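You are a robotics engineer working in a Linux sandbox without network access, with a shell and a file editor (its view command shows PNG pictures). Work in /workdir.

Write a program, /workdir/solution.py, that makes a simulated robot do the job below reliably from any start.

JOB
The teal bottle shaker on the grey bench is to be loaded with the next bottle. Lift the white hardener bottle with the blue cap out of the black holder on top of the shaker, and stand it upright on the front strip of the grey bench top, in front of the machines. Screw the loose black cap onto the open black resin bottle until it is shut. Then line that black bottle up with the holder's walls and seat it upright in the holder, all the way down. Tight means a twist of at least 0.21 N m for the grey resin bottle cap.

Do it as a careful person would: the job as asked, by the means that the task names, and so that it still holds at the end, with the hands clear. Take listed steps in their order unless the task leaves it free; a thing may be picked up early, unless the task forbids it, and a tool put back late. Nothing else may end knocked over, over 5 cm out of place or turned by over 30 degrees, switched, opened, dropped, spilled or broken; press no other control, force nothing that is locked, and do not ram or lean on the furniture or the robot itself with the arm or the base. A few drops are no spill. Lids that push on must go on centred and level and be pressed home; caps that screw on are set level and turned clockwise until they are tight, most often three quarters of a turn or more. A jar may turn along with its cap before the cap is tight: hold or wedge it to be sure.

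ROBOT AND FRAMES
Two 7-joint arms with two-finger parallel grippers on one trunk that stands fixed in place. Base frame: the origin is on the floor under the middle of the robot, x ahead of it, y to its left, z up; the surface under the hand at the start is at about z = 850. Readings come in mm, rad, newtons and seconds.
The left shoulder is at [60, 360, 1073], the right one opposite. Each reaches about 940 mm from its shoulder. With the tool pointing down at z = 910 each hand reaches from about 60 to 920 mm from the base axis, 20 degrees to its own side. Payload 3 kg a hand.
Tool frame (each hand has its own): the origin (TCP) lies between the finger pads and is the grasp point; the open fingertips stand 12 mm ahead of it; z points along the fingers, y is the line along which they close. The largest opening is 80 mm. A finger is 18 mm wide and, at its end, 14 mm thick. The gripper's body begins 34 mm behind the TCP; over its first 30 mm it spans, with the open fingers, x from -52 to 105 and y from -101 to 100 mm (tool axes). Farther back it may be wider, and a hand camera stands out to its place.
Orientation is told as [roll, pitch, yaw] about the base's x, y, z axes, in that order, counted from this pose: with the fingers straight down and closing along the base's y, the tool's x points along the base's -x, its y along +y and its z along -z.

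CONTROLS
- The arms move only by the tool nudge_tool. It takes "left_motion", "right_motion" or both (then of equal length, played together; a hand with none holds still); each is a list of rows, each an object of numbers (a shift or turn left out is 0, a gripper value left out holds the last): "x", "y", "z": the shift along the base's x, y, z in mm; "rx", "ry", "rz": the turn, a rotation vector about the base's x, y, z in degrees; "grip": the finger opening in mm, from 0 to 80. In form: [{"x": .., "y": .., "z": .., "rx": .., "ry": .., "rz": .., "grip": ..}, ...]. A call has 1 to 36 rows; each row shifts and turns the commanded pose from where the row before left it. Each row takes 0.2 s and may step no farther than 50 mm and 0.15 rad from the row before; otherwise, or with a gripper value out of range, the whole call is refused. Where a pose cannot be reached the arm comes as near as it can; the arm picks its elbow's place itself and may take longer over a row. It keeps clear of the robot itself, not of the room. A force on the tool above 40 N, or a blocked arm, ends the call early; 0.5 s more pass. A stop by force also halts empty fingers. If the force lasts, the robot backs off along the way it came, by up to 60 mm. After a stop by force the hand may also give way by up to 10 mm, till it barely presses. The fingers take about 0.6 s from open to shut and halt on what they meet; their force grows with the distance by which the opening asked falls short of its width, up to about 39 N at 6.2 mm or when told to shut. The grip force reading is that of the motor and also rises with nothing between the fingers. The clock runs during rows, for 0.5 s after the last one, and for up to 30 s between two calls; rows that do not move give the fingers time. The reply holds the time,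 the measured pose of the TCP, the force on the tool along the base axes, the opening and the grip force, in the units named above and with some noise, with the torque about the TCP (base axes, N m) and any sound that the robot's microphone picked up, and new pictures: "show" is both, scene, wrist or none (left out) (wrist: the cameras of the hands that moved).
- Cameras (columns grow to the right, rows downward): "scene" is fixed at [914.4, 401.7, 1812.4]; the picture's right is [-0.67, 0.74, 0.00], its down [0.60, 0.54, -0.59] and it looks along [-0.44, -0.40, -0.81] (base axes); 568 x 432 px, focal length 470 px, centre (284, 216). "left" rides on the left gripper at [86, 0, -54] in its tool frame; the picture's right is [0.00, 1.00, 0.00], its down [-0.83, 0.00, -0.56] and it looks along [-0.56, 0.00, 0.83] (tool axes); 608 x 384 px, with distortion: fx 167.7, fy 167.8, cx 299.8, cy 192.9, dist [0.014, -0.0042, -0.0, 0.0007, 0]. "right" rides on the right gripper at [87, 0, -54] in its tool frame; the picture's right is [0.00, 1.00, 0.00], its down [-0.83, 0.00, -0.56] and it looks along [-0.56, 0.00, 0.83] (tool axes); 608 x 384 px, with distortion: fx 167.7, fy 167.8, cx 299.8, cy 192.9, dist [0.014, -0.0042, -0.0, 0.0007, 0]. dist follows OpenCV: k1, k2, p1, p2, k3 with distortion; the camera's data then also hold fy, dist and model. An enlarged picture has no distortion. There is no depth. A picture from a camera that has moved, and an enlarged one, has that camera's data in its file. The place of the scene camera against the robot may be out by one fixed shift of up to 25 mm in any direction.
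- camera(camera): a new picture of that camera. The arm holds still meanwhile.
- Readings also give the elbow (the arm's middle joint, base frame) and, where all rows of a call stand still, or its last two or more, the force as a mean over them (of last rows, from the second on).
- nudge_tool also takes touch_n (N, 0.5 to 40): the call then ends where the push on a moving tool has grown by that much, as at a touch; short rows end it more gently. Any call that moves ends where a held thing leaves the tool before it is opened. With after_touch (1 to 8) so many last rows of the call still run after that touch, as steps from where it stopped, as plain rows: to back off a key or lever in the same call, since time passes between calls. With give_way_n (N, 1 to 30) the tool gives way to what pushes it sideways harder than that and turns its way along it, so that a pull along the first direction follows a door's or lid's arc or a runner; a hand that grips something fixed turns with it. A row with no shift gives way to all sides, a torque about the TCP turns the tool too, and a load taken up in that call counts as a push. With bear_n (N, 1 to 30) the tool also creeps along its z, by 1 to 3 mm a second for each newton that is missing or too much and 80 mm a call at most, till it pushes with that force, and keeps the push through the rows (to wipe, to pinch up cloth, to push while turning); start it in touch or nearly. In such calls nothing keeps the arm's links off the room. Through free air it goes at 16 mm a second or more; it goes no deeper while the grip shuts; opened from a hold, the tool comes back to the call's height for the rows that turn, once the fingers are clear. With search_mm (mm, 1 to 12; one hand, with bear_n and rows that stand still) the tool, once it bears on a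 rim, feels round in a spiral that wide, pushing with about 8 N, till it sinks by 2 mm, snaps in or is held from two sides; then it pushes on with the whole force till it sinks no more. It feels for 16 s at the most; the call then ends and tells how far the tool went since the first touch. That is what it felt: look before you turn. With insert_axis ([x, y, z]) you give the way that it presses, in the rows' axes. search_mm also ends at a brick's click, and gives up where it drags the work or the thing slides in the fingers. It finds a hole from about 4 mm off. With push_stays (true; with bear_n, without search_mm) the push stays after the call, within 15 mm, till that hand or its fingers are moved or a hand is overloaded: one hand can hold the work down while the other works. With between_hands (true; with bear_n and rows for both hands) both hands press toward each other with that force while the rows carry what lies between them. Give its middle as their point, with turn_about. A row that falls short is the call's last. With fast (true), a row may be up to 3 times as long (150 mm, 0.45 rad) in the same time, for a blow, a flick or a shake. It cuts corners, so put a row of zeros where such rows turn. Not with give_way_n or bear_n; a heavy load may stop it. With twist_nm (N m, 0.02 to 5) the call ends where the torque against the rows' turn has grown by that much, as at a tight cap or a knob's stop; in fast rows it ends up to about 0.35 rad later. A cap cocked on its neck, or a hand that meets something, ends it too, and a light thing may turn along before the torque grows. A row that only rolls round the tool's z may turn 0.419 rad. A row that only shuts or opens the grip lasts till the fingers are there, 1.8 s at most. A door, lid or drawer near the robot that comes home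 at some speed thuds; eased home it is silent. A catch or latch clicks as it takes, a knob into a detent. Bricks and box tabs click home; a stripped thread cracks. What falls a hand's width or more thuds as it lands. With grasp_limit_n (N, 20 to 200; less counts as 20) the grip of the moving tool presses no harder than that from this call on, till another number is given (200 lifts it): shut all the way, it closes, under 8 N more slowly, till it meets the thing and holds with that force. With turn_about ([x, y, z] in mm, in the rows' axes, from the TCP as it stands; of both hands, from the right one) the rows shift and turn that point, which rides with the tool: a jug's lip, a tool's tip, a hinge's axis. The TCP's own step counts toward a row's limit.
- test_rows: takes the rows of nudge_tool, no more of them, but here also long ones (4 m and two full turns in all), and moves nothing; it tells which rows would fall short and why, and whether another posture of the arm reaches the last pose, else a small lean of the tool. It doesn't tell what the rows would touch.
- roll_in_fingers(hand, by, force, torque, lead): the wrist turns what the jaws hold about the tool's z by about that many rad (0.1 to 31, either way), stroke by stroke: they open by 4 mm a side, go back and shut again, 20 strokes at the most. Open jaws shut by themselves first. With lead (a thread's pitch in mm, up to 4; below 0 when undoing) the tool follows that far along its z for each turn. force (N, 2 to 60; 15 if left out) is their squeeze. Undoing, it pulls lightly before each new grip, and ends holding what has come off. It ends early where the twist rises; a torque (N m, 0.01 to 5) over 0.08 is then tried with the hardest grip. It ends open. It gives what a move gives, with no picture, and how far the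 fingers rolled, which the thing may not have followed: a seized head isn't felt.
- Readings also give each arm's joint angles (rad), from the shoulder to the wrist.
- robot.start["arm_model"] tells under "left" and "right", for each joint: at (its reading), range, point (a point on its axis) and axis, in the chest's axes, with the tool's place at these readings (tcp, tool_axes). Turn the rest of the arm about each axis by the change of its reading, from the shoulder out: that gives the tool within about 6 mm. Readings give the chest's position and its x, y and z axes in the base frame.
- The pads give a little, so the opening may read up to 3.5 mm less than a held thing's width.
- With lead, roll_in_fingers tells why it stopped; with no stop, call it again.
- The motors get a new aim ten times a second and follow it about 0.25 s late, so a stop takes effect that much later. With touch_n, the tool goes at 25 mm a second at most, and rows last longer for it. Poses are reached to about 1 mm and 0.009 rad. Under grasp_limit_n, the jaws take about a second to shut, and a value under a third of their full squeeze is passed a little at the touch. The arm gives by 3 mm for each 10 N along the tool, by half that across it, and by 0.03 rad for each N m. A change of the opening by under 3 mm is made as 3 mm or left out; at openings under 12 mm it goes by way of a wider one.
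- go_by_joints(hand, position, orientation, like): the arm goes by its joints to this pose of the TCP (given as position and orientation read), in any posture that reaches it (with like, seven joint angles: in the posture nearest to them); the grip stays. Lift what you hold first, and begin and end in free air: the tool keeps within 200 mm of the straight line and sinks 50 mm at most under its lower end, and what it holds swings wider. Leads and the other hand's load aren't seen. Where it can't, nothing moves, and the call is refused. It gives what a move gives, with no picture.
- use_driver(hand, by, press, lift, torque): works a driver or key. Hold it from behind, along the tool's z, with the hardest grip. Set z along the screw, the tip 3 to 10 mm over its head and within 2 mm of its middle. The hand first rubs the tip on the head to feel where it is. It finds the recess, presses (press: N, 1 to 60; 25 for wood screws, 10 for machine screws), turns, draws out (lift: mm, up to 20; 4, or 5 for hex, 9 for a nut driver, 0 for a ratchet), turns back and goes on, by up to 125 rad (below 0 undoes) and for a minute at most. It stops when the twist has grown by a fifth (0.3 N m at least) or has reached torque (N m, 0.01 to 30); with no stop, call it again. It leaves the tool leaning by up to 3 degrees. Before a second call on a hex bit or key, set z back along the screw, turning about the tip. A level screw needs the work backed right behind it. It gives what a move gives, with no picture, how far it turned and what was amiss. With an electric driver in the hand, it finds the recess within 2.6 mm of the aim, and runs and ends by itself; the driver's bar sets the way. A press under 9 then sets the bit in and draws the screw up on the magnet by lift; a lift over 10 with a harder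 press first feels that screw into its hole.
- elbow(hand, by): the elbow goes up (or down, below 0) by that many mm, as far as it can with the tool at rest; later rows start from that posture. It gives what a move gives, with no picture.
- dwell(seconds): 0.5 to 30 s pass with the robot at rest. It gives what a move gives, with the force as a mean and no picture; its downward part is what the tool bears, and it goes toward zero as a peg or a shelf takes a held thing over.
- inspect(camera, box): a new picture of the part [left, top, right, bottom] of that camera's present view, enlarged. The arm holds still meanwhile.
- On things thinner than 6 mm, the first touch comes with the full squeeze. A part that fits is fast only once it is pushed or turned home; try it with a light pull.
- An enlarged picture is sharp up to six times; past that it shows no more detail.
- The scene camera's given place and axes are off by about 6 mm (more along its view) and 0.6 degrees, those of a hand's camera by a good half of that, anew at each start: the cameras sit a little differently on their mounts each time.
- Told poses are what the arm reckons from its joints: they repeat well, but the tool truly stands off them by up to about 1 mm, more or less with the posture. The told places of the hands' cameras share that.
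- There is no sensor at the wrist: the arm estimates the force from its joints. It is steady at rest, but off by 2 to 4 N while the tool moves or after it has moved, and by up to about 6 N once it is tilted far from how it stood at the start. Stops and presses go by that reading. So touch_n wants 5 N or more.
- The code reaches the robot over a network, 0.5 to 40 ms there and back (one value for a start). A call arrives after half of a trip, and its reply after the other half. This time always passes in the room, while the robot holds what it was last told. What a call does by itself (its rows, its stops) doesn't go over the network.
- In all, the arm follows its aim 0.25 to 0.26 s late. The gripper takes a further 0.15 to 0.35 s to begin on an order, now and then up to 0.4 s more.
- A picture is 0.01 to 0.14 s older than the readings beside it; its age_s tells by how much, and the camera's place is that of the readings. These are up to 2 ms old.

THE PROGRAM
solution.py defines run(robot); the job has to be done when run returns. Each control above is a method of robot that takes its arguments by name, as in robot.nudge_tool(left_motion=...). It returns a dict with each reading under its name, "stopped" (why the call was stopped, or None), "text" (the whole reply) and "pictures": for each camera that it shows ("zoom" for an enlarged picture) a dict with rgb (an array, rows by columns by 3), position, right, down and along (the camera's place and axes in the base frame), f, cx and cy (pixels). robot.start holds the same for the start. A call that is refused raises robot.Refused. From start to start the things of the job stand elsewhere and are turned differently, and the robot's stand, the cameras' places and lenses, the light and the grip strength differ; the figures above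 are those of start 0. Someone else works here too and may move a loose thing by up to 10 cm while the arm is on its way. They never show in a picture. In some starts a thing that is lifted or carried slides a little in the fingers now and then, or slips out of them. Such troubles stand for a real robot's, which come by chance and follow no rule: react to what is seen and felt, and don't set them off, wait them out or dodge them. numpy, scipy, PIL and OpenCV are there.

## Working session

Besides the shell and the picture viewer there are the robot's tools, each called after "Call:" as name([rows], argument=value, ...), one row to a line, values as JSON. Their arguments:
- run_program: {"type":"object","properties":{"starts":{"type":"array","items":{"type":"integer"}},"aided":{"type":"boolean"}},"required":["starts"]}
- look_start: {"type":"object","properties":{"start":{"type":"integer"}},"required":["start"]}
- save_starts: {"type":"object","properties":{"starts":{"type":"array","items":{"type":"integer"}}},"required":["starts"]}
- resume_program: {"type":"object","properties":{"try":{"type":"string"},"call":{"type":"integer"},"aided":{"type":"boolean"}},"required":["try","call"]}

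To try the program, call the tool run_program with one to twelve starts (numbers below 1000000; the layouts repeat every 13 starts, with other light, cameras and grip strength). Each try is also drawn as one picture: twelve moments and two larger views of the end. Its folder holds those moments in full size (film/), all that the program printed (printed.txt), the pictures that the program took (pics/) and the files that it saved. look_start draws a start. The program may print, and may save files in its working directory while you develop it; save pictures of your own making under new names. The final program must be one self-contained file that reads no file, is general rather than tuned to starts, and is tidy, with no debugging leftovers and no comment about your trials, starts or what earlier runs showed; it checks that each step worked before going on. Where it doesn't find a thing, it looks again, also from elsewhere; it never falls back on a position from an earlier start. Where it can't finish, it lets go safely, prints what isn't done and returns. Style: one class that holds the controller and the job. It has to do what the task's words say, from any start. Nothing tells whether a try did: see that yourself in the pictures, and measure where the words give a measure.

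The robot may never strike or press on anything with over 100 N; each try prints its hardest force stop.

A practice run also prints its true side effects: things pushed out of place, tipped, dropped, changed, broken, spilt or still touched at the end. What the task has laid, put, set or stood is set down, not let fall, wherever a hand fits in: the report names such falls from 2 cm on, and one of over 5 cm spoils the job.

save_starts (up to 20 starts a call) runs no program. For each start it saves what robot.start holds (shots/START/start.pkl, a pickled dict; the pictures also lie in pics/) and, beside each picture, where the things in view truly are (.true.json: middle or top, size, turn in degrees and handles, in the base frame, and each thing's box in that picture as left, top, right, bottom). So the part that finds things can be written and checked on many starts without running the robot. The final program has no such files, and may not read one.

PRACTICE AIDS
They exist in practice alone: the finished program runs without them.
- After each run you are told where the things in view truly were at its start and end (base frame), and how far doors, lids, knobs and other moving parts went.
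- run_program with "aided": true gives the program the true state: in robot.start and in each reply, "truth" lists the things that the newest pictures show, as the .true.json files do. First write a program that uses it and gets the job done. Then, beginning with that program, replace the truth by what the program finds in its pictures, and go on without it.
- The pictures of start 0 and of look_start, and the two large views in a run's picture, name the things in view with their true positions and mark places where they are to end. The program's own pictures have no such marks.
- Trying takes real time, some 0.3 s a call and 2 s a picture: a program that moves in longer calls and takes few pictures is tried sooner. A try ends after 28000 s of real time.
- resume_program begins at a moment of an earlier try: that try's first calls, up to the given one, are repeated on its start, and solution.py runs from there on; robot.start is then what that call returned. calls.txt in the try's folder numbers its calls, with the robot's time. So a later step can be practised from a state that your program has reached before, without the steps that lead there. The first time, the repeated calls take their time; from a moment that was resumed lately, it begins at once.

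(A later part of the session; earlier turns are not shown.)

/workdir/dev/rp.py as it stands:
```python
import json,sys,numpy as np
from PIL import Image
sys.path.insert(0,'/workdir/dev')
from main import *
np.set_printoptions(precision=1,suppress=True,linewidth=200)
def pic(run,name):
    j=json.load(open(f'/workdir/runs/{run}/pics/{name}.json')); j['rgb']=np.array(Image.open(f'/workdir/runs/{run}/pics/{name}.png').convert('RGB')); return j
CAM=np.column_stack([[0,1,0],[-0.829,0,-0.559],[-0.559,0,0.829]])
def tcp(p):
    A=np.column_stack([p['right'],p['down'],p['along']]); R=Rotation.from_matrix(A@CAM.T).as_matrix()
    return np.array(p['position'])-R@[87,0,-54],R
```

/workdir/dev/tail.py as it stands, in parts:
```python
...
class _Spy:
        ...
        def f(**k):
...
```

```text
truly, at the end (base frame, mm): hardener bottle middle [559.0, 288.0, 924.0], turned 126.0 degrees; resin bench front edge top [560.0, 410.0, 850.0], turned -90.0 degrees; grey resin bottle middle [791.0, -140.0, 1030.0], turned 87.0 degrees; bottle shaker holder well top [790.0, -140.0, 946.0], turned -90.0 degrees; hardener bottle cap middle [559.0, 288.0, 991.0], turned 126.0 degrees; sooty hot end middle [570.0, 130.0, 873.0], turned -90.0 degrees; sooty hot end middle [570.0, 200.0, 873.0], turned -90.0 degrees; ultrasonic cleaner lid middle [804.0, 180.0, 1005.0], turned to -0.0 degrees (shut 0.0, open 95.0); ultrasonic cleaner clean button middle [724.0, 205.0, 898.0], slid to -0.0 (shut 0.0, open 3.0); ultrasonic cleaner power switch middle [723.0, 250.0, 902.0], turned to -7.0 degrees (shut -7.0, open 7.0); washed resin rabbit middle [564.0, 560.0, 882.0], turned -90.0 degrees
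truly, parts that move: ultrasonic cleaner lid turns from 0 (shut) to 95 (open) degrees: -0 at the start, -0 to -0 on the way, -0 at the end; bottle shaker holder slides from -8 (shut) to 8 (open) mm: -0 at the start, -0 to -0 on the way, -0 at the end; curing chamber door turns from 0 (shut) to 110 (open) degrees: 0 at the start, 0 to 0 on the way, 0 at the end; bottle shaker mix button slides from 0 (shut) to 3 (open) mm: -0 at the start, -0 to -0 on the way, -0 at the end; ultrasonic cleaner power switch turns from -7 (shut) to 7 (open) degrees: -7 at the start, -7 to -7 on the way, -7 at the end; ultrasonic cleaner clean button slides from 0 (shut) to 3 (open) mm: -0 at the start, -0 to -0 on the way, -0 at the end; bottle shaker power switch turns from -7 (shut) to 7 (open) degrees: -7 at the start, -7 to -7 on the way, -7 at the end; vacuum pot power switch turns from -7 (shut) to 7 (open) degrees: -7 at the start, -7 to -7 on the way, -7 at the end
The shaker is loaded.

start 416: the program ran to its end; ended at 215 s after 150 calls; force stops 0; side effects: none; picture: runs/024_start416/film.png
truly, at the start (base frame, mm): hardener bottle middle [789.0, -198.0, 1020.0], turned -97.0 degrees; resin bench front edge top [560.0, 360.0, 850.0], turned -90.0 degrees; grey resin bottle middle [589.0, -120.0, 934.0], turned 54.0 degrees; ultrasonic cleaner lid middle [804.0, 130.0, 1005.0], turned to -0.0 degrees (shut 0.0, open 95.0); hardener bottle cap middle [789.0, -198.0, 1087.0], turned -97.0 degrees; ultrasonic cleaner power switch middle [724.0, 200.0, 902.0], turned to -7.0 degrees (shut -7.0, open 7.0); ultrasonic cleaner clean button middle [724.0, 155.0, 898.0], slid to -0.0 (shut 0.0, open 3.0); stirring stick middle [696.0, -460.0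, 920.0], turned 90.0 degrees; curing chamber door middle [712.0, 466.0, 1044.0], turned to 0.0 degrees (shut 0.0, open 110.0); bottle shaker holder middle [790.0, -190.0, 960.0], slid to -0.0 (shut -8.0, open 8.0); sooty hot end middle [570.0, 150.0, 873.0], turned -90.0 degrees; bottle shaker plug middle [740.0, -345.0, 882.0], turned 90.0 degrees; sooty hot end middle [570.0, 80.0, 873.0], turned -90.0 degrees; stirrer pot middle [680.0, -460.0, 890.0], turned 90.0 degrees; bottle shaker mix button middle [695.0, -175.0, 898.0], slid to -0.0 (shut 0.0, open 3.0); grey resin bottle cap middle [550.0, -250.0, 860.0], turned 90.0 degrees
truly, at the end (base frame, mm): hardener bottle middle [561.0, 239.0, 924.0], turned -59.0 degrees; resin bench front edge top [560.0, 360.0, 850.0], turned -90.0 degrees; grey resin bottle middle [792.0, -190.0, 1030.0], turned 87.0 degrees; hardener bottle cap middle [561.0, 239.0, 991.0], turned -59.0 degrees; sooty hot end middle [570.0, 150.0, 873.0], turned -90.0 degrees; sooty hot end middle [570.0, 80.0, 873.0], turned -90.0 degrees; ultrasonic cleaner lid middle [804.0, 130.0, 1005.0], turned to -0.0 degrees (shut 0.0, open 95.0); ultrasonic cleaner clean button middle [724.0, 155.0, 898.0], slid to -0.0 (shut 0.0, open 3.0); ultrasonic cleaner power switch middle [724.0, 200.0, 902.0], turned to -7.0 degrees (shut -7.0, open 7.0); curing chamber door middle [712.0, 466.0, 1044.0], turned to 0.0 degrees (shut 0.0, open 110.0); washed resin rabbit middle [564.0, 510.0, 882.0], turned -90.0 degrees
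truly, parts that move: ultrasonic cleaner lid turns from 0 (shut) to 95 (open) degrees: -0 at the start, -0 to -0 on the way, -0 at the end; ultrasonic cleaner power switch turns from -7 (shut) to 7 (open) degrees: -7 at the start, -7 to -7 on the way, -7 at the end; ultrasonic cleaner clean button slides from 0 (shut) to 3 (open) mm: -0 at the start, -0 to -0 on the way, -0 at the end; curing chamber door turns from 0 (shut) to 110 (open) degrees: 0 at the start, 0 to 0 on the way, 0 at the end; bottle shaker holder slides from -8 (shut) to 8 (open) mm: -0 at the start, -0 to -0 on the way, -0 at the end; bottle shaker mix button slides from 0 (shut) to 3 (open) mm: -0 at the start, -0 to -0 on the way, -0 at the end; bottle shaker power switch turns from -7 (shut) to 7 (open) degrees: -7 at the start, -7 to -7 on the way, -7 at the end; vacuum pot power switch turns from -7 (shut) to 7 (open) degrees: -7 at the start, -7 to -7 on the way, -7 at the end
The shaker is loaded.

start 417: the program ran to its end; ended at 223 s after 151 calls; force stops 0; side effects: none; picture: runs/024_start417/film.png
truly, at the start (base frame, mm): hardener bottle middle [840.0, -190.0, 1020.0], turned 90.0 degrees; resin bench front edge top [610.0, 360.0, 850.0], turned -90.0 degrees; grey resin bottle middle [631.0, -104.0, 934.0], turned 169.0 degrees; bottle shaker holder well top [840.0, -190.0, 946.0], turned -90.0 degrees; ultrasonic cleaner lid middle [854.0, 130.0, 1005.0], turned to -0.0 degrees (shut 0.0, open 95.0); curing chamber door middle [762.0, 466.0, 1044.0], turned to 0.0 degrees (shut 0.0, open 110.0); ultrasonic cleaner power switch middle [774.0, 200.0, 902.0], turned to -7.0 degrees (shut -7.0, open 7.0); ultrasonic cleaner clean button middle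 [774.0, 155.0, 898.0], slid to -0.0 (shut 0.0, open 3.0); sooty hot end middle [620.0, 150.0, 873.0], turned -90.0 degrees; sooty hot end middle [620.0, 80.0, 873.0], turned -90.0 degrees; washed resin castle middle [610.0, 410.0, 882.0], turned -90.0 degrees; curing chamber cure button middle [755.0, 462.0, 896.0], slid to -0.0 (shut 0.0, open 3.0); hardener bottle cap middle [840.0, -190.0, 1087.0], turned 90.0 degrees; curing chamber turntable middle [880.0, 470.0, 943.0], turned to 0.0 degrees (shut 0.0, open 360.0); curing chamber min dial middle [750.0, 515.0, 896.0], turned to 0.0 degrees (shut 0.0, open 120.0); stirring stick middle [746.0, -460.0, 920.0], turned 90.0 degrees
truly, at the end (base frame, mm): hardener bottle middle [611.0, 240.0, 924.0], turned 125.0 degrees; resin bench front edge top [610.0, 360.0, 850.0], turned -90.0 degrees; grey resin bottle middle [840.0, -192.0, 1030.0], turned -179.0 degrees; bottle shaker holder well top [840.0, -190.0, 946.0], turned -90.0 degrees; hardener bottle cap middle [611.0, 240.0, 991.0], turned 125.0 degrees; sooty hot end middle [620.0, 150.0, 873.0], turned -90.0 degrees; sooty hot end middle [620.0, 80.0, 873.0], turned -90.0 degrees; ultrasonic cleaner lid middle [854.0, 130.0, 1005.0], turned to -0.0 degrees (shut 0.0, open 95.0); ultrasonic cleaner clean button middle [774.0, 155.0, 898.0], slid to -0.0 (shut 0.0, open 3.0); ultrasonic cleaner power switch middle [774.0, 200.0, 902.0], turned to -7.0 degrees (shut -7.0, open 7.0)
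truly, parts that move: ultrasonic cleaner lid turns from 0 (shut) to 95 (open) degrees: -0 at the start, -0 to -0 on the way, -0 at the end; curing chamber door turns from 0 (shut) to 110 (open) degrees: 0 at the start, 0 to 0 on the way, 0 at the end; ultrasonic cleaner power switch turns from -7 (shut) to 7 (open) degrees: -7 at the start, -7 to -7 on the way, -7 at the end; ultrasonic cleaner clean button slides from 0 (shut) to 3 (open) mm: -0 at the start, -0 to -0 on the way, -0 at the end; curing chamber cure button slides from 0 (shut) to 3 (open) mm: -0 at the start, -0 to -0 on the way, -0 at the end; curing chamber turntable turns from 0 (shut) to 360 (open) degrees: 0 at the start, 0 to 0 on the way, 0 at the end; curing chamber min dial turns from 0 (shut) to 120 (open) degrees: 0 at the start, 0 to 0 on the way, 0 at the end; bottle shaker power switch turns from -7 (shut) to 7 (open) degrees: -7 at the start, -7 to -7 on the way, -7 at the end
The shaker is loaded.

start 418: the program ran to its end; ended at 224 s after 152 calls; force stops 0; side effects: none; picture: runs/024_start418/film.png
truly, at the start (base frame, mm): hardener bottle middle [790.0, -190.0, 1020.0], turned 90.0 degrees; resin bench front edge top [560.0, 360.0, 850.0], turned -90.0 degrees; grey resin bottle middle [565.0, -104.0, 934.0], turned -26.0 degrees; hardener bottle cap middle [790.0, -190.0, 1087.0], turned 90.0 degrees; ultrasonic cleaner lid middle [804.0, 130.0, 1005.0], turned to -0.0 degrees (shut 0.0, open 95.0); grey resin bottle cap middle [550.0, -250.0, 860.0], turned 90.0 degrees; sooty hot end middle [570.0, 150.0, 873.0], turned -90.0 degrees; sooty hot end middle [570.0, 80.0, 873.0], turned -90.0 degrees; bottle shaker mix button middle [695.0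, -175.0, 898.0], slid to -0.0 (shut 0.0, open 3.0); ultrasonic cleaner clean button middle [724.0, 155.0, 898.0], slid to -0.0 (shut 0.0, open 3.0); ultrasonic cleaner power switch middle [723.0, 200.0, 902.0], turned to -7.0 degrees (shut -7.0, open 7.0); bottle shaker power switch middle [695.0, -135.0, 902.0], turned to -7.0 degrees (shut -7.0, open 7.0); bottle shaker holder middle [790.0, -190.0, 960.0], slid to -0.0 (shut -8.0, open 8.0)
truly, at the end (base frame, mm): hardener bottle middle [563.0, 239.0, 924.0], turned 127.0 degrees; resin bench front edge top [560.0, 360.0, 850.0], turned -90.0 degrees; grey resin bottle middle [789.0, -192.0, 1030.0], turned 0.0 degrees; hardener bottle cap middle [563.0, 239.0, 991.0], turned 127.0 degrees; sooty hot end middle [570.0, 150.0, 873.0], turned -90.0 degrees; sooty hot end middle [570.0, 80.0, 873.0], turned -90.0 degrees; ultrasonic cleaner lid middle [804.0, 130.0, 1005.0], turned to -0.0 degrees (shut 0.0, open 95.0); ultrasonic cleaner clean button middle [724.0, 155.0, 898.0], slid to -0.0 (shut 0.0, open 3.0); ultrasonic cleaner power switch middle [723.0, 200.0, 902.0], turned to -7.0 degrees (shut -7.0, open 7.0); curing chamber door middle [712.0, 466.0, 1044.0], turned to 0.0 degrees (shut 0.0, open 110.0); washed resin rabbit middle [564.0, 510.0, 882.0], turned -90.0 degrees
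truly, parts that move: ultrasonic cleaner lid turns from 0 (shut) to 95 (open) degrees: -0 at the start, -0 to -0 on the way, -0 at the end; bottle shaker mix button slides from 0 (shut) to 3 (open) mm: -0 at the start, -0 to -0 on the way, -0 at the end; ultrasonic cleaner clean button slides from 0 (shut) to 3 (open) mm: -0 at the start, -0 to -0 on the way, -0 at the end; ultrasonic cleaner power switch turns from -7 (shut) to 7 (open) degrees: -7 at the start, -7 to -7 on the way, -7 at the end; bottle shaker power switch turns from -7 (shut) to 7 (open) degrees: -7 at the start, -7 to -7 on the way, -7 at the end; bottle shaker holder slides from -8 (shut) to 8 (open) mm: -0 at the start, -0 to 0.3 on the way, 0.3 at the end; curing chamber door turns from 0 (shut) to 110 (open) degrees: 0 at the start, 0 to 0 on the way, 0 at the end; vacuum pot power switch turns from -7 (shut) to 7 (open) degrees: -7 at the start, -7 to -7 on the way, -7 at the end
The shaker is loaded.

start 419: the program ran to its end; ended at 231 s after 157 calls; force stops 0; side effects: none; picture: runs/024_start419/film.png
truly, at the start (base frame, mm): hardener bottle middle [740.0, -190.0, 1020.0], turned 90.0 degrees; resin bench front edge top [510.0, 360.0, 850.0], turned -90.0 degrees; grey resin bottle middle [517.0, -115.0, 934.0], turned 100.0 degrees; ultrasonic cleaner lid middle [754.0, 130.0, 1005.0], turned to -0.0 degrees (shut 0.0, open 95.0); hardener bottle cap middle [740.0, -190.0, 1087.0], turned 90.0 degrees; ultrasonic cleaner power switch middle [674.0, 200.0, 902.0], turned to -7.0 degrees (shut -7.0, open 7.0); ultrasonic cleaner clean button middle [674.0, 155.0, 898.0], slid to -0.0 (shut 0.0, open 3.0); curing chamber door middle [662.0, 466.0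, 1044.0], turned to 0.0 degrees (shut 0.0, open 110.0); stirring stick middle [646.0, -460.0, 920.0], turned 90.0 degrees; grey resin bottle cap middle [500.0, -250.0, 860.0], turned 90.0 degrees; sooty hot end middle [520.0, 150.0, 873.0], turned -90.0 degrees; mixing cup middle [520.0, -530.0, 893.0], turned -110.0 degrees; sooty hot end middle [520.0, 80.0, 873.0], turned -90.0 degrees; stirrer pot middle [630.0, -460.0, 890.0], turned 90.0 degrees; bottle shaker plug middle [690.0, -345.0, 882.0], turned 90.0 degrees; bottle shaker holder middle [740.0, -190.0, 960.0], slid to -0.0 (shut -8.0, open 8.0)
truly, at the end (base frame, mm): hardener bottle middle [511.0, 236.0, 924.0], turned 129.0 degrees; resin bench front edge top [510.0, 360.0, 850.0], turned -90.0 degrees; grey resin bottle middle [740.0, -190.0, 1030.0], turned 90.0 degrees; hardener bottle cap middle [511.0, 236.0, 991.0], turned 129.0 degrees; sooty hot end middle [520.0, 150.0, 873.0], turned -90.0 degrees; ultrasonic cleaner lid middle [754.0, 130.0, 1005.0], turned to -0.0 degrees (shut 0.0, open 95.0); sooty hot end middle [520.0, 80.0, 873.0], turned -90.0 degrees; ultrasonic cleaner power switch middle [674.0, 200.0, 902.0], turned to -7.0 degrees (shut -7.0, open 7.0); ultrasonic cleaner clean button middle [674.0, 155.0, 898.0], slid to -0.0 (shut 0.0, open 3.0); curing chamber door middle [662.0, 466.0, 1044.0], turned to 0.0 degrees (shut 0.0, open 110.0); washed resin rabbit middle [514.0, 510.0, 882.0], turned -90.0 degrees; washed resin castle middle [510.0, 410.0, 882.0], turned -90.0 degrees
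truly, parts that move: ultrasonic cleaner lid turns from 0 (shut) to 95 (open) degrees: -0 at the start, -0 to -0 on the way, -0 at the end; ultrasonic cleaner power switch turns from -7 (shut) to 7 (open) degrees: -7 at the start, -7 to -7 on the way, -7 at the end; ultrasonic cleaner clean button slides from 0 (shut) to 3 (open) mm: -0 at the start, -0 to -0 on the way, -0 at the end; curing chamber door turns from 0 (shut) to 110 (open) degrees: 0 at the start, 0 to 0 on the way, 0 at the end; bottle shaker holder slides from -8 (shut) to 8 (open) mm: -0 at the start, -0 to -0 on the way, -0 at the end; bottle shaker mix button slides from 0 (shut) to 3 (open) mm: -0 at the start, -0 to -0 on the way, -0 at the end; bottle shaker power switch turns from -7 (shut) to 7 (open) degrees: -7 at the start, -7 to -7 on the way, -7 at the end; vacuum pot power switch turns from -7 (shut) to 7 (open) degrees: -7 at the start, -7 to -7 on the way, -7 at the end
The shaker is loaded.

start 420: the program ran to its end; ended at 268 s after 212 calls; force stops 0; side effects: none; picture: runs/024_start420/film.png
truly, at the start (base frame, mm): hardener bottle middle [790.0, -190.0, 1020.0], turned 90.0 degrees; resin bench front edge top [560.0, 360.0, 850.0], turned -90.0 degrees; grey resin bottle middle [564.0, -86.0, 934.0], turned -156.0 degrees; ultrasonic cleaner lid middle [804.0, 130.0, 1005.0], turned to -0.0 degrees (shut 0.0, open 95.0); hardener bottle cap middle [790.0, -190.0, 1087.0], turned 90.0 degrees; ultrasonic cleaner power switch middle [724.0, 200.0, 902.0], turned to -7.0 degrees (shut -7.0, open 7.0); ultrasonic cleaner clean button middle [724.0, 155.0, 898.0], slid to -0.0 (shut 0.0, open 3.0); curing chamber door middle [712.0, 466.0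, 1044.0], turned to 0.0 degrees (shut 0.0, open 110.0); sooty hot end middle [570.0, 150.0, 873.0], turned -90.0 degrees; grey resin bottle cap middle [550.0, -250.0, 860.0], turned 90.0 degrees; sooty hot end middle [570.0, 80.0, 873.0], turned -90.0 degrees; bottle shaker mix button middle [695.0, -175.0, 898.0], slid to -0.0 (shut 0.0, open 3.0); bottle shaker holder middle [790.0, -190.0, 960.0], slid to -0.0 (shut -8.0, open 8.0); bottle shaker power switch middle [695.0, -135.0, 902.0], turned to -7.0 degrees (shut -7.0, open 7.0); stirring stick middle [696.0, -460.0, 920.0], turned 90.0 degrees
truly, at the end (base frame, mm): hardener bottle middle [564.0, 237.0, 924.0], turned 126.0 degrees; resin bench front edge top [560.0, 360.0, 850.0], turned -90.0 degrees; grey resin bottle middle [612.0, -181.0, 886.0], turned -132.0 degrees; hardener bottle cap middle [564.0, 237.0, 991.0], turned 126.0 degrees; bottle shaker power switch middle [695.0, -135.0, 902.0], turned to -7.0 degrees (shut -7.0, open 7.0); sooty hot end middle [570.0, 80.0, 873.0], turned -90.0 degrees; bottle shaker mix button middle [695.0, -175.0, 898.0], slid to -0.0 (shut 0.0, open 3.0); ultrasonic cleaner lid middle [804.0, 130.0, 1005.0], turned to -0.0 degrees (shut 0.0, open 95.0); bottle shaker holder middle [790.0, -190.0, 960.0], slid to 0.2 (shut -8.0, open 8.0); sooty hot end middle [570.0, 150.0, 873.0], turned -90.0 degrees; grey resin bottle cap middle [670.0, -233.0, 886.0], turned -132.0 degrees; ultrasonic cleaner clean button middle [724.0, 155.0, 898.0], slid to -0.0 (shut 0.0, open 3.0); washed resin rabbit middle [564.0, 510.0, 882.0], turned -90.0 degrees
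truly, parts that move: ultrasonic cleaner lid turns from 0 (shut) to 95 (open) degrees: -0 at the start, -0 to -0 on the way, -0 at the end; ultrasonic cleaner power switch turns from -7 (shut) to 7 (open) degrees: -7 at the start, -7 to -7 on the way, -7 at the end; ultrasonic cleaner clean button slides from 0 (shut) to 3 (open) mm: -0 at the start, -0 to -0 on the way, -0 at the end; curing chamber door turns from 0 (shut) to 110 (open) degrees: 0 at the start, 0 to 0 on the way, 0 at the end; bottle shaker mix button slides from 0 (shut) to 3 (open) mm: -0 at the start, -0 to -0 on the way, -0 at the end; bottle shaker holder slides from -8 (shut) to 8 (open) mm: -0 at the start, -0 to 0.2 on the way, 0.2 at the end; bottle shaker power switch turns from -7 (shut) to 7 (open) degrees: -7 at the start, -7 to -7 on the way, -7 at the end; vacuum pot power switch turns from -7 (shut) to 7 (open) degrees: -7 at the start, -7 to -7 on the way, -7 at the end
Could not seat the resin bottle in the holder: the resin bottle slipped out of the fingers
Could not seat the resin bottle in the holder: the resin bottle is nowhere to be seen standing upright
Could not seat the resin bottle in the holder: the resin bottle is nowhere to be seen standing upright
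Could not seat the resin bottle in the holder: the resin bottle is nowhere to be seen standing upright
Could not seat the resin bottle in the holder: the resin bottle is nowhere to be seen standing upright
Not done: seat the resin bottle in the holder; see that the hardener still stands on the strip

start 421: the program ran to its end; ended at 243 s after 161 calls; force stops 0; side effects: none; picture: runs/024_start421/film.png
truly, at the start (base frame, mm): hardener bottle middle [792.0, -234.0, 1020.0], turned -165.0 degrees; resin bench front edge top [560.0, 310.0, 850.0], turned -90.0 degrees; grey resin bottle middle [554.0, -168.0, 934.0], turned 165.0 degrees; bottle shaker holder well top [790.0, -240.0, 946.0], turned -90.0 degrees; ultrasonic cleaner lid middle [804.0, 80.0, 1005.0], turned to -0.0 degrees (shut 0.0, open 95.0); ultrasonic cleaner power switch middle [724.0, 150.0, 902.0], turned to -7.0 degrees (shut -7.0, open 7.0); ultrasonic cleaner clean button middle [724.0, 105.0, 898.0], slid to -0.0 (shut 0.0, open 3.0); grey resin bottle cap middle [550.0, -300.0, 860.0], turned 90.0 degrees; sooty hot end middle [570.0, 100.0, 873.0], turned -90.0 degrees; curing chamber door middle [712.0, 416.0, 1044.0], turned to 0.0 degrees (shut 0.0, open 110.0); sooty hot end middle [570.0, 30.0, 873.0], turned -90.0 degrees; hardener bottle cap middle [792.0, -234.0, 1087.0], turned -165.0 degrees; bottle shaker mix button middle [695.0, -225.0, 898.0], slid to -0.0 (shut 0.0, open 3.0); bottle shaker power switch middle [695.0, -185.0, 902.0], turned to -7.0 degrees (shut -7.0, open 7.0)
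truly, at the end (base frame, mm): hardener bottle middle [561.0, 185.0, 924.0], turned -128.0 degrees; resin bench front edge top [560.0, 310.0, 850.0], turned -90.0 degrees; grey resin bottle middle [789.0, -241.0, 1030.0], turned -179.0 degrees; hardener bottle cap middle [561.0, 185.0, 991.0], turned -128.0 degrees; sooty hot end middle [570.0, 100.0, 873.0], turned -90.0 degrees; ultrasonic cleaner lid middle [804.0, 80.0, 1005.0], turned to -0.0 degrees (shut 0.0, open 95.0); sooty hot end middle [570.0, 30.0, 873.0], turned -90.0 degrees; ultrasonic cleaner power switch middle [724.0, 150.0, 902.0], turned to -7.0 degrees (shut -7.0, open 7.0); ultrasonic cleaner clean button middle [724.0, 105.0, 898.0], slid to -0.0 (shut 0.0, open 3.0); curing chamber door middle [712.0, 416.0, 1044.0], turned to 0.0 degrees (shut 0.0, open 110.0); washed resin castle middle [560.0, 360.0, 882.0], turned -90.0 degrees
truly, parts that move: ultrasonic cleaner lid turns from 0 (shut) to 95 (open) degrees: -0 at the start, -0 to -0 on the way, -0 at the end; ultrasonic cleaner power switch turns from -7 (shut) to 7 (open) degrees: -7 at the start, -7 to -7 on the way, -7 at the end; ultrasonic cleaner clean button slides from 0 (shut) to 3 (open) mm: -0 at the start, -0 to -0 on the way, -0 at the end; curing chamber door turns from 0 (shut) to 110 (open) degrees: 0 at the start, 0 to 0 on the way, 0 at the end; bottle shaker mix button slides from 0 (shut) to 3 (open) mm: -0 at the start, -0 to -0 on the way, -0 at the end; bottle shaker power switch turns from -7 (shut) to 7 (open) degrees: -7 at the start, -7 to -7 on the way, -7 at the end; bottle shaker holder slides from -8 (shut) to 8 (open) mm: -0 at the start, -0 to -0 on the way, -0 at the end; curing chamber cure button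 slides from 0 (shut) to 3 (open) mm: -0 at the start, -0 to -0 on the way, -0 at the end
The shaker is loaded.

start 422: the program ran to its end; ended at 231 s after 156 calls; force stops 0; side effects: none; picture: runs/024_start422/film.png
truly, at the start (base frame, mm): hardener bottle middle [840.0, -190.0, 1020.0], turned 90.0 degrees; resin bench front edge top [610.0, 360.0, 850.0], turned -90.0 degrees; grey resin bottle middle [640.0, -98.0, 934.0], turned 62.0 degrees; bottle shaker holder well top [840.0, -190.0, 946.0], turned -90.0 degrees; ultrasonic cleaner lid middle [854.0, 130.0, 1005.0], turned to -0.0 degrees (shut 0.0, open 95.0); hardener bottle cap middle [840.0, -190.0, 1087.0], turned 90.0 degrees; stirring stick middle [746.0, -460.0, 920.0], turned 90.0 degrees; ultrasonic cleaner power switch middle [774.0, 200.0, 902.0], turned to -7.0 degrees (shut -7.0, open 7.0); sooty hot end middle [620.0, 150.0, 873.0], turned -90.0 degrees; grey resin bottle cap middle [600.0, -250.0, 860.0], turned 90.0 degrees; ultrasonic cleaner clean button middle [774.0, 155.0, 898.0], slid to -0.0 (shut 0.0, open 3.0); curing chamber door middle [762.0, 466.0, 1044.0], turned to 0.0 degrees (shut 0.0, open 110.0); mixing cup middle [620.0, -530.0, 893.0], turned -110.0 degrees; stirrer pot middle [730.0, -460.0, 890.0], turned 90.0 degrees; sooty hot end middle [620.0, 80.0, 873.0], turned -90.0 degrees; bottle shaker plug middle [790.0, -345.0, 882.0], turned 90.0 degrees
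truly, at the end (base frame, mm): hardener bottle middle [610.0, 238.0, 924.0], turned 125.0 degrees; resin bench front edge top [610.0, 360.0, 850.0], turned -90.0 degrees; grey resin bottle middle [841.0, -190.0, 1030.0], turned 89.0 degrees; bottle shaker holder well top [840.0, -190.0, 946.0], turned -90.0 degrees; hardener bottle cap middle [610.0, 238.0, 991.0], turned 125.0 degrees; sooty hot end middle [620.0, 150.0, 873.0], turned -90.0 degrees; sooty hot end middle [620.0, 80.0, 873.0], turned -90.0 degrees; ultrasonic cleaner lid middle [854.0, 130.0, 1005.0], turned to -0.0 degrees (shut 0.0, open 95.0); ultrasonic cleaner clean button middle [774.0, 155.0, 898.0], slid to -0.0 (shut 0.0, open 3.0); ultrasonic cleaner power switch middle [774.0, 200.0, 902.0], turned to -7.0 degrees (shut -7.0, open 7.0)
truly, parts that move: ultrasonic cleaner lid turns from 0 (shut) to 95 (open) degrees: -0 at the start, -0 to -0 on the way, -0 at the end; ultrasonic cleaner power switch turns from -7 (shut) to 7 (open) degrees: -7 at the start, -7 to -7 on the way, -7 at the end; ultrasonic cleaner clean button slides from 0 (shut) to 3 (open) mm: -0 at the start, -0 to -0 on the way, -0 at the end; curing chamber door turns from 0 (shut) to 110 (open) degrees: 0 at the start, 0 to 0 on the way, 0 at the end; bottle shaker mix button slides from 0 (shut) to 3 (open) mm: -0 at the start, -0 to -0 on the way, -0 at the end; bottle shaker holder slides from -8 (shut) to 8 (open) mm: -0 at the start, -0.1 to 0.2 on the way, 0.2 at the end; bottle shaker power switch turns from -7 (shut) to 7 (open) degrees: -7 at the start, -7 to -7 on the way, -7 at the end; vacuum pot power switch turns from -7 (shut) to 7 (open) degrees: -7 at the start, -7 to -7 on the way, -7 at the end
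The shaker is loaded.

start 423: the program ran to its end; ended at 221 s after 151 calls; force stops 0; side effects: none; picture: runs/024_start423/film.png
truly, at the start (base frame, mm): hardener bottle middle [740.0, -190.0, 1020.0], turned 90.0 degrees; resin bench front edge top [510.0, 360.0, 850.0], turned -90.0 degrees; grey resin bottle middle [533.0, -105.0, 934.0], turned -131.0 degrees; ultrasonic cleaner lid middle [754.0, 130.0, 1005.0], turned to -0.0 degrees (shut 0.0, open 95.0); hardener bottle cap middle [740.0, -190.0, 1087.0], turned 90.0 degrees; curing chamber door middle [662.0, 466.0, 1044.0], turned to 0.0 degrees (shut 0.0, open 110.0); ultrasonic cleaner power switch middle [673.0, 200.0, 902.0], turned to -7.0 degrees (shut -7.0, open 7.0); ultrasonic cleaner clean button middle [674.0, 155.0, 898.0], slid to -0.0 (shut 0.0, open 3.0); sooty hot end middle [520.0, 150.0, 873.0], turned -90.0 degrees; sooty hot end middle [520.0, 80.0, 873.0], turned -90.0 degrees; stirring stick middle [646.0, -460.0, 920.0], turned 90.0 degrees; grey resin bottle cap middle [500.0, -250.0, 860.0], turned 90.0 degrees; mixing cup middle [520.0, -530.0, 893.0], turned -110.0 degrees; stirrer pot middle [630.0, -460.0, 890.0], turned 90.0 degrees; washed resin castle middle [510.0, 410.0, 882.0], turned -90.0 degrees; bottle shaker holder middle [740.0, -190.0, 960.0], slid to -0.0 (shut -8.0, open 8.0)
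truly, at the end (base frame, mm): hardener bottle middle [509.0, 237.0, 924.0], turned 129.0 degrees; resin bench front edge top [510.0, 360.0, 850.0], turned -90.0 degrees; grey resin bottle middle [740.0, -190.0, 1030.0], turned -90.0 degrees; hardener bottle cap middle [509.0, 237.0, 991.0], turned 129.0 degrees; sooty hot end middle [520.0, 150.0, 873.0], turned -90.0 degrees; ultrasonic cleaner lid middle [754.0, 130.0, 1005.0], turned to -0.0 degrees (shut 0.0, open 95.0); sooty hot end middle [520.0, 80.0, 873.0], turned -90.0 degrees; ultrasonic cleaner power switch middle [673.0, 200.0, 902.0], turned to -7.0 degrees (shut -7.0, open 7.0); ultrasonic cleaner clean button middle [674.0, 155.0, 898.0], slid to -0.0 (shut 0.0, open 3.0); curing chamber door middle [662.0, 466.0, 1044.0], turned to 0.0 degrees (shut 0.0, open 110.0); washed resin rabbit middle [514.0, 510.0, 882.0], turned -90.0 degrees; washed resin castle middle [510.0, 410.0, 882.0], turned -90.0 degrees
truly, parts that move: ultrasonic cleaner lid turns from 0 (shut) to 95 (open) degrees: -0 at the start, -0 to -0 on the way, -0 at the end; curing chamber door turns from 0 (shut) to 110 (open) degrees: 0 at the start, 0 to 0 on the way, 0 at the end; ultrasonic cleaner power switch turns from -7 (shut) to 7 (open) degrees: -7 at the start, -7 to -7 on the way, -7 at the end; ultrasonic cleaner clean button slides from 0 (shut) to 3 (open) mm: -0 at the start, -0 to -0 on the way, -0 at the end; bottle shaker holder slides from -8 (shut) to 8 (open) mm: -0 at the start, -0 to -0 on the way, 0 at the end; bottle shaker mix button slides from 0 (shut) to 3 (open) mm: -0 at the start, -0 to -0 on the way, -0 at the end; bottle shaker power switch turns from -7 (shut) to 7 (open) degrees: -7 at the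 start, -7 to -7 on the way, -7 at the end; vacuum pot power switch turns from -7 (shut) to 7 (open) degrees: -7 at the start, -7 to -7 on the way, -7 at the end
The shaker is loaded.
```

```bash
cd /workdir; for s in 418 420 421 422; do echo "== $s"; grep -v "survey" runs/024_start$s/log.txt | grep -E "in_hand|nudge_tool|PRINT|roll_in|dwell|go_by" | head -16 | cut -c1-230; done
```

```text
== 418
[56 56s] fit14 unload_hardener>put_down>lower_onto>in_hand hardener [ 558.4  230.7 1048.8] d0 [-2.7 -5.3  0.4] tilt 1.9 sup 0.93 
[58 66s] nudge_tool unload_hardener>put_down>lower_onto>lower_to_touch [561.7 236.3 987.1] w 38.6 ['stopped in row 36 (right hand): the force on the tool changed by as much as was asked; the commanded pose now ']
[96 111s] fit22 shut_bottle>set_cap_on_neck>in_hand black cap [ 566.4 -103.4 1070.8] d0 [ 0.2 -0.4  1.8] tilt 1.7 sup 0.68 
[99 116s] nudge_tool shut_bottle>set_cap_on_neck>lower_to_touch [ 565.2 -102.1 1033.2] w 38.9 ['stopped in row 6 (right hand): the force on the tool changed by as much as was asked; the commanded pose now l']
[100 121s] nudge_tool shut_bottle>set_cap_on_neck [ 565.  -103.7 1019.7] w 38.9 ['the right tool went since the first touch: [-0.4, -1.5, -13.3]', 'stopped in row 2 (right hand): it sank and bears again, or is held from two sides;
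[103 153s] roll_in_fingers shut_bottle>screw_cap [ 565.  -103.  1016.7] w 60.2 ['fingers rolled: 4.643', 'strokes: 4', 'stopped: the twist at the wrist rose to the torque asked for']
[105 156s] nudge_tool shut_bottle>screw_cap [ 565.  -103.1 1016.7] w 39.0 ['stopped in row 4 (right hand): the torque grew by the amount asked; the commanded pose is now the measured one']
[140 204s] fit27 seat_bottle>put_down>lower_onto>in_hand resin bottle [ 613.2 -190.7 1026.3] d0 [ 1.5 -0.3 -0.4] tilt 0.8 sup 0.81 
[143 215s] nudge_tool seat_bottle>put_down>lower_onto>lower_to_touch [ 790.7 -191.7 1104.6] w 38.6 ['stopped in row 36 (right hand): the force on the tool changed by as much as was asked; the commanded pose now ']
[152 224s] PRINT The shaker is loaded.
== 420
[56 57s] fit14 unload_hardener>put_down>lower_onto>in_hand hardener [ 560.1  234.5 1049. ] d0 [-1.9 -2.3  1. ] tilt 0.5 sup 0.92 
[58 66s] nudge_tool unload_hardener>put_down>lower_onto>lower_to_touch [563.2 239.1 987. ] w 38.6 ['stopped in row 36 (right hand): the force on the tool changed by as much as was asked; the commanded pose now ']
[96 112s] fit22 shut_bottle>set_cap_on_neck>in_hand black cap [ 563.7  -85.3 1070.7] d0 [ 0.3 -0.2  1.8] tilt 2.6 sup 0.77 
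[99 117s] nudge_tool shut_bottle>set_cap_on_neck>lower_to_touch [ 565.   -83.5 1034. ] w 38.9 ['stopped in row 6 (right hand): the force on the tool changed by as much as was asked; the commanded pose now l']
[100 122s] nudge_tool shut_bottle>set_cap_on_neck [ 564.1  -85.2 1020.5] w 38.9 ['the right tool went since the first touch: [-1.2, -1.8, -13.4]', 'stopped in row 2 (right hand): it sank and bears again, or is held from two sides;
[103 153s] roll_in_fingers shut_bottle>screw_cap [ 564.3  -83.2 1016.8] w 59.6 ['fingers rolled: 4.643', 'strokes: 4', 'stopped: the twist at the wrist rose to the torque asked for']
[105 157s] nudge_tool shut_bottle>screw_cap [ 564.3  -83.4 1016.8] w 39.5 ['stopped in row 8 (right hand): the torque grew by the amount asked; the commanded pose is now the measured one']
[136 201s] nudge_tool seat_bottle>pick>rise [ 565.   -84.3 1147.7] w 0.0 ['stopped in row 6 (right hand): the held thing left the tool; the commanded pose is now the measured one']
[136 201s] PRINT Could not seat the resin bottle in the holder: the resin bottle slipped out of the fingers
[157 220s] PRINT Could not seat the resin bottle in the holder: the resin bottle is nowhere to be seen standing upright
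[175 236s] PRINT Could not seat the resin bottle in the holder: the resin bottle is nowhere to be seen standing upright
[194 252s] PRINT Could not seat the resin bottle in the holder: the resin bottle is nowhere to be seen standing upright
[212 268s] PRINT Could not seat the resin bottle in the holder: the resin bottle is nowhere to be seen standing upright
[212 268s] PRINT Not done: seat the resin bottle in the holder; see that the hardener still stands on the strip
== 421
[56 57s] fit14 unload_hardener>put_down>lower_onto>in_hand hardener [ 559.6  185.6 1048.1] d0 [-1.2 -0.1  0.2] tilt 0.5 sup 0.89 
[58 67s] nudge_tool unload_hardener>put_down>lower_onto>lower_to_touch [561.3 185.  987.1] w 39.2 ['stopped in row 36 (right hand): the force on the tool changed by as much as was asked; the commanded pose now ']
[96 112s] fit22 shut_bottle>set_cap_on_neck>in_hand black cap [ 554.5 -169.9 1069.9] d0 [-0.2 -2.1  1.4] tilt 3.3 sup 0.74 
[99 117s] nudge_tool shut_bottle>set_cap_on_neck>lower_to_touch [ 554.9 -167.8 1034.4] w 38.9 ['stopped in row 6 (right hand): the force on the tool changed by as much as was asked; the commanded pose now l']
[100 122s] nudge_tool shut_bottle>set_cap_on_neck [ 553.8 -167.8 1020.8] w 38.9 ['the right tool went since the first touch: [-1.1, -0.1, -13.5]', 'stopped in row 2 (right hand): it sank and bears again, or is held from two sides;
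[103 154s] roll_in_fingers shut_bottle>screw_cap [ 553.1 -168.5 1016.2] w 60.1 ['fingers rolled: 4.643', 'strokes: 4', 'stopped: the twist at the wrist rose to the torque asked for']
[105 159s] nudge_tool shut_bottle>screw_cap [ 552.9 -168.8 1016.3] w 38.9 ['stopped in row 7 (right hand): the torque grew by the amount asked; the commanded pose is now the measured one']
[149 223s] fit29 seat_bottle>put_down>lower_onto>in_hand resin bottle [ 613.1 -238.1 1027.3] d0 [ 1.8  1.1 -0.2] tilt 0.8 sup 0.75 
[152 234s] nudge_tool seat_bottle>put_down>lower_onto>lower_to_touch [ 789.8 -240.5 1104. ] w 39.4 ['stopped in row 36 (right hand): the force on the tool changed by as much as was asked; the commanded pose now ']
[161 243s] PRINT The shaker is loaded.
== 422
[57 58s] fit14 unload_hardener>put_down>lower_onto>in_hand hardener [ 611.   237.9 1048. ] d0 [0.7 0.1 0.2] tilt 0.9 sup 0.94 
[59 67s] nudge_tool unload_hardener>put_down>lower_onto>lower_to_touch [610.7 238.7 987.5] w 38.6 ['stopped in row 36 (right hand): the force on the tool changed by as much as was asked; the commanded pose now ']
[97 112s] fit22 shut_bottle>set_cap_on_neck>in_hand black cap [ 641.4 -101.  1069.8] d0 [ 0.3 -2.7  0.8] tilt 1.5 sup 0.86 
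[100 118s] nudge_tool shut_bottle>set_cap_on_neck>lower_to_touch [ 639.5  -97.4 1020.6] w 38.9 ['stopped in row 12 (right hand): the force on the tool changed by as much as was asked; the commanded pose now ']
[103 149s] roll_in_fingers shut_bottle>screw_cap [ 639.7  -97.7 1016.6] w 59.4 ['fingers rolled: 4.381', 'strokes: 4', 'stopped: the twist at the wrist rose to the torque asked for']
[105 153s] nudge_tool shut_bottle>screw_cap [ 639.7  -97.7 1016.5] w 39.5 ['stopped in row 3 (right hand): the torque grew by the amount asked; the commanded pose is now the measured one']
[144 210s] fit28 seat_bottle>put_down>lower_onto>in_hand resin bottle [ 661.4 -187.5 1025.9] d0 [ 1.5  1.7 -1.6] tilt 1.0 sup 0.82 
[147 222s] nudge_tool seat_bottle>put_down>lower_onto>lower_to_touch [ 840.8 -189.2 1105.1] w 38.9 ['stopped in row 36 (right hand): the force on the tool changed by as much as was asked; the commanded pose now ']
[156 231s] PRINT The shaker is loaded.
```

View /workdir/runs/024_start420/film.png

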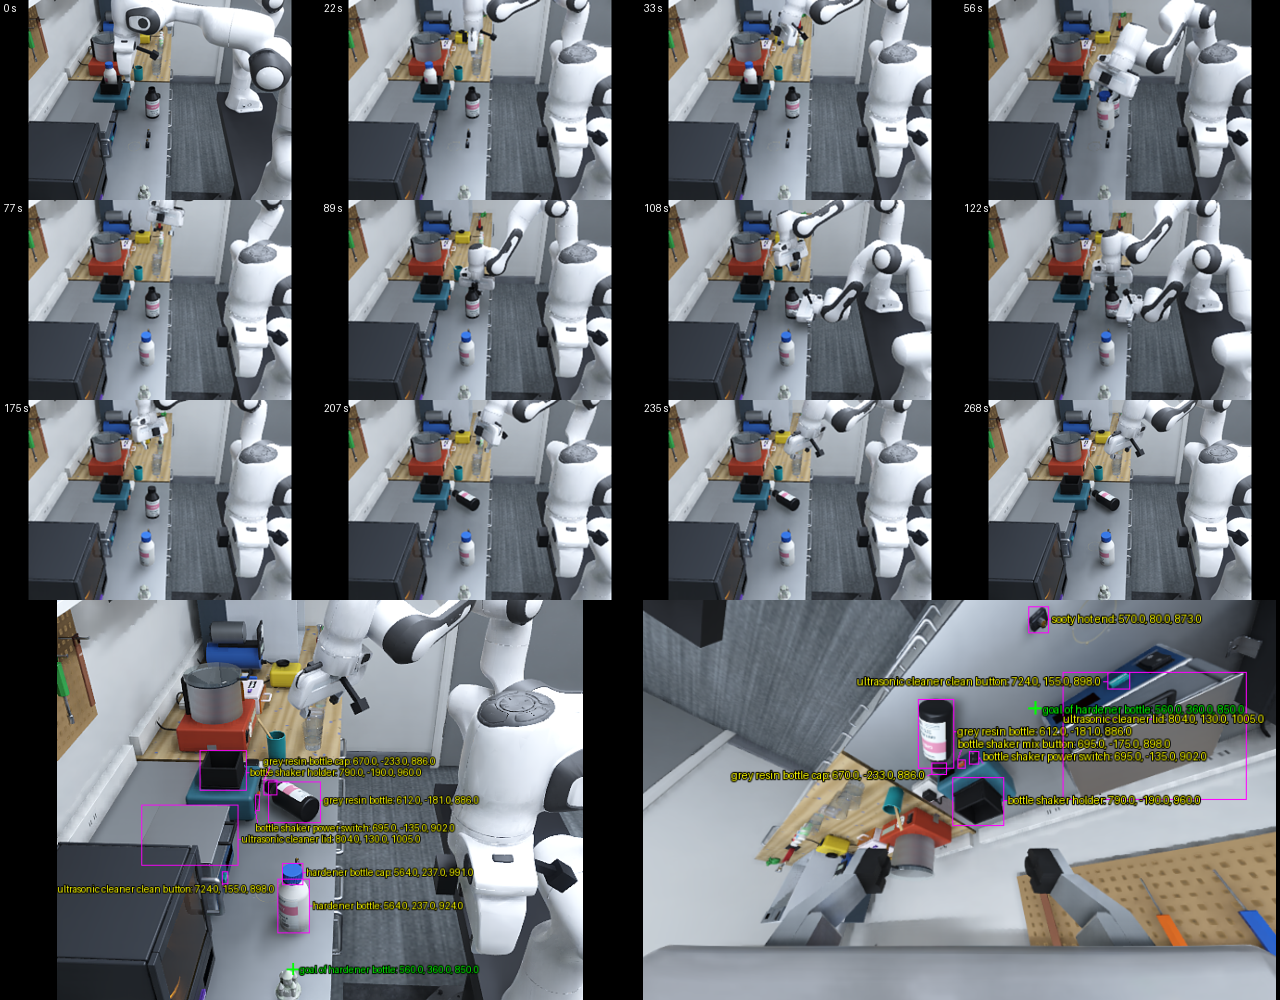

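```bash
cd /workdir
grep -h "mount" runs/024_start420/log.txt; ls runs/024_start420/pics | grep right.png | tail -16 | tr '\n' ' '; echo; ls runs/023_start403/pics | grep right.png | tail -16 | tr '\n' ' '; echo; grep -H AFTER runs/019*/printed.txt | cut -c1-150; for s in 403; do python - <<'E'
import sys; sys.path.insert(0,'/workdir/dev')
from rp import *
import glob
ims=[]
for run in ('023_start403','024_start420'):
    names=sorted(f.split('/')[-1][:-4] for f in glob.glob(f'runs/{run}/pics/*_right.png'))[-4:]
    ims.append(np.hstack([cv2.resize(pic(run,n)['rgb'],None,fx=.66,fy=.66) for n in names]))
Image.fromarray(np.vstack(ims)).save('/tmp/o.png')
E
done
```

```text
[32 28s] mount [-2.7  3.5  0.7] [0.27, 0.26, -0.14] worst 0.34 [4, 4]
[105 157s] nudge_tool shut_bottle>screw_cap [ 564.3  -83.4 1016.8] w 39.5 ['stopped in row 8 (right hand): the torque grew by the amount asked; the commanded pose is now the measured one']
166_right.png 169_right.png 174_right.png 180_right.png 185_right.png 188_right.png 192_right.png 199_right.png 204_right.png 207_right.png 211_right.png 218_right.png 224_right.png 227_right.png 232_right.png 239_right.png 
163_right.png 166_right.png 172_right.png 179_right.png 184_right.png 186_right.png 192_right.png 199_right.png 204_right.png 206_right.png 212_right.png 219_right.png 224_right.png 226_right.png 232_right.png 239_right.png 
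runs/019_start320/printed.txt:AFTER hardener bottle [741.0, -190.0, 1020.0] tilt 0
runs/019_start320/printed.txt:AFTER grey resin bottle [532.0, -93.0, 934.0] tilt 0
runs/019_start320/printed.txt:AFTER hardener bottle [741.0, -190.0, 1020.0] tilt 0
runs/019_start320/printed.txt:AFTER grey resin bottle [532.0, -93.0, 934.0] tilt 0
runs/019_start321/printed.txt:AFTER hardener bottle [510.0, 238.0, 924.0] tilt 0
runs/019_start321/printed.txt:AFTER grey resin bottle [460.0, -102.0, 886.0] tilt 90
runs/019_start321/printed.txt:AFTER hardener bottle [510.0, 238.0, 924.0] tilt 0
runs/019_start321/printed.txt:AFTER grey resin bottle [460.0, -102.0, 886.0] tilt 90
runs/019_start322/printed.txt:AFTER hardener bottle [611.0, 237.0, 924.0] tilt 0
runs/019_start322/printed.txt:AFTER grey resin bottle [615.0, -81.0, 934.0] tilt 0
runs/019_start322/printed.txt:AFTER hardener bottle [611.0, 237.0, 924.0] tilt 0
runs/019_start322/printed.txt:AFTER grey resin bottle [615.0, -81.0, 934.0] tilt 0
runs/019_start323/printed.txt:AFTER hardener bottle [766.0, -105.0, 924.0] tilt 0
runs/019_start323/printed.txt:AFTER grey resin bottle [608.0, -156.0, 934.0] tilt 0
runs/019_start323/printed.txt:AFTER hardener bottle [766.0, -105.0, 924.0] tilt 0
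runs/019_start323/printed.txt:AFTER grey resin bottle [608.0, -156.0, 934.0] tilt 0
runs/019_start324/printed.txt:AFTER hardener bottle [561.0, 288.0, 924.0] tilt 0
runs/019_start324/printed.txt:AFTER grey resin bottle [548.0, 63.0, 886.0] tilt 90
runs/019_start324/printed.txt:AFTER hardener bottle [561.0, 288.0, 924.0] tilt 0
runs/019_start324/printed.txt:AFTER grey resin bottle [548.0, 63.0, 886.0] tilt 90
runs/019_start325/printed.txt:AFTER hardener bottle [562.0, 242.0, 924.0] tilt 0
runs/019_start325/printed.txt:AFTER grey resin bottle [598.0, -127.0, 934.0] tilt 0
runs/019_start325/printed.txt:AFTER hardener bottle [562.0, 242.0, 924.0] tilt 0
runs/019_start325/printed.txt:AFTER grey resin bottle [598.0, -127.0, 934.0] tilt 0
runs/019_start326/printed.txt:AFTER hardener bottle [858.0, -218.0, 1029.0] tilt 48
runs/019_start326/printed.txt:AFTER grey resin bottle [631.0, -104.0, 934.0] tilt 0
runs/019_start326/printed.txt:AFTER hardener bottle [858.0, -218.0, 1029.0] tilt 48
runs/019_start326/printed.txt:AFTER grey resin bottle [631.0, -104.0, 934.0] tilt 0
runs/019_start327/printed.txt:AFTER hardener bottle [657.0, 10.0, 882.0] tilt 90
runs/019_start327/printed.txt:AFTER grey resin bottle [565.0, -104.0, 934.0] tilt 0
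runs/019_start327/printed.txt:AFTER hardener bottle [657.0, 10.0, 882.0] tilt 90
runs/019_start327/printed.txt:AFTER grey resin bottle [565.0, -104.0, 934.0] tilt 0
```

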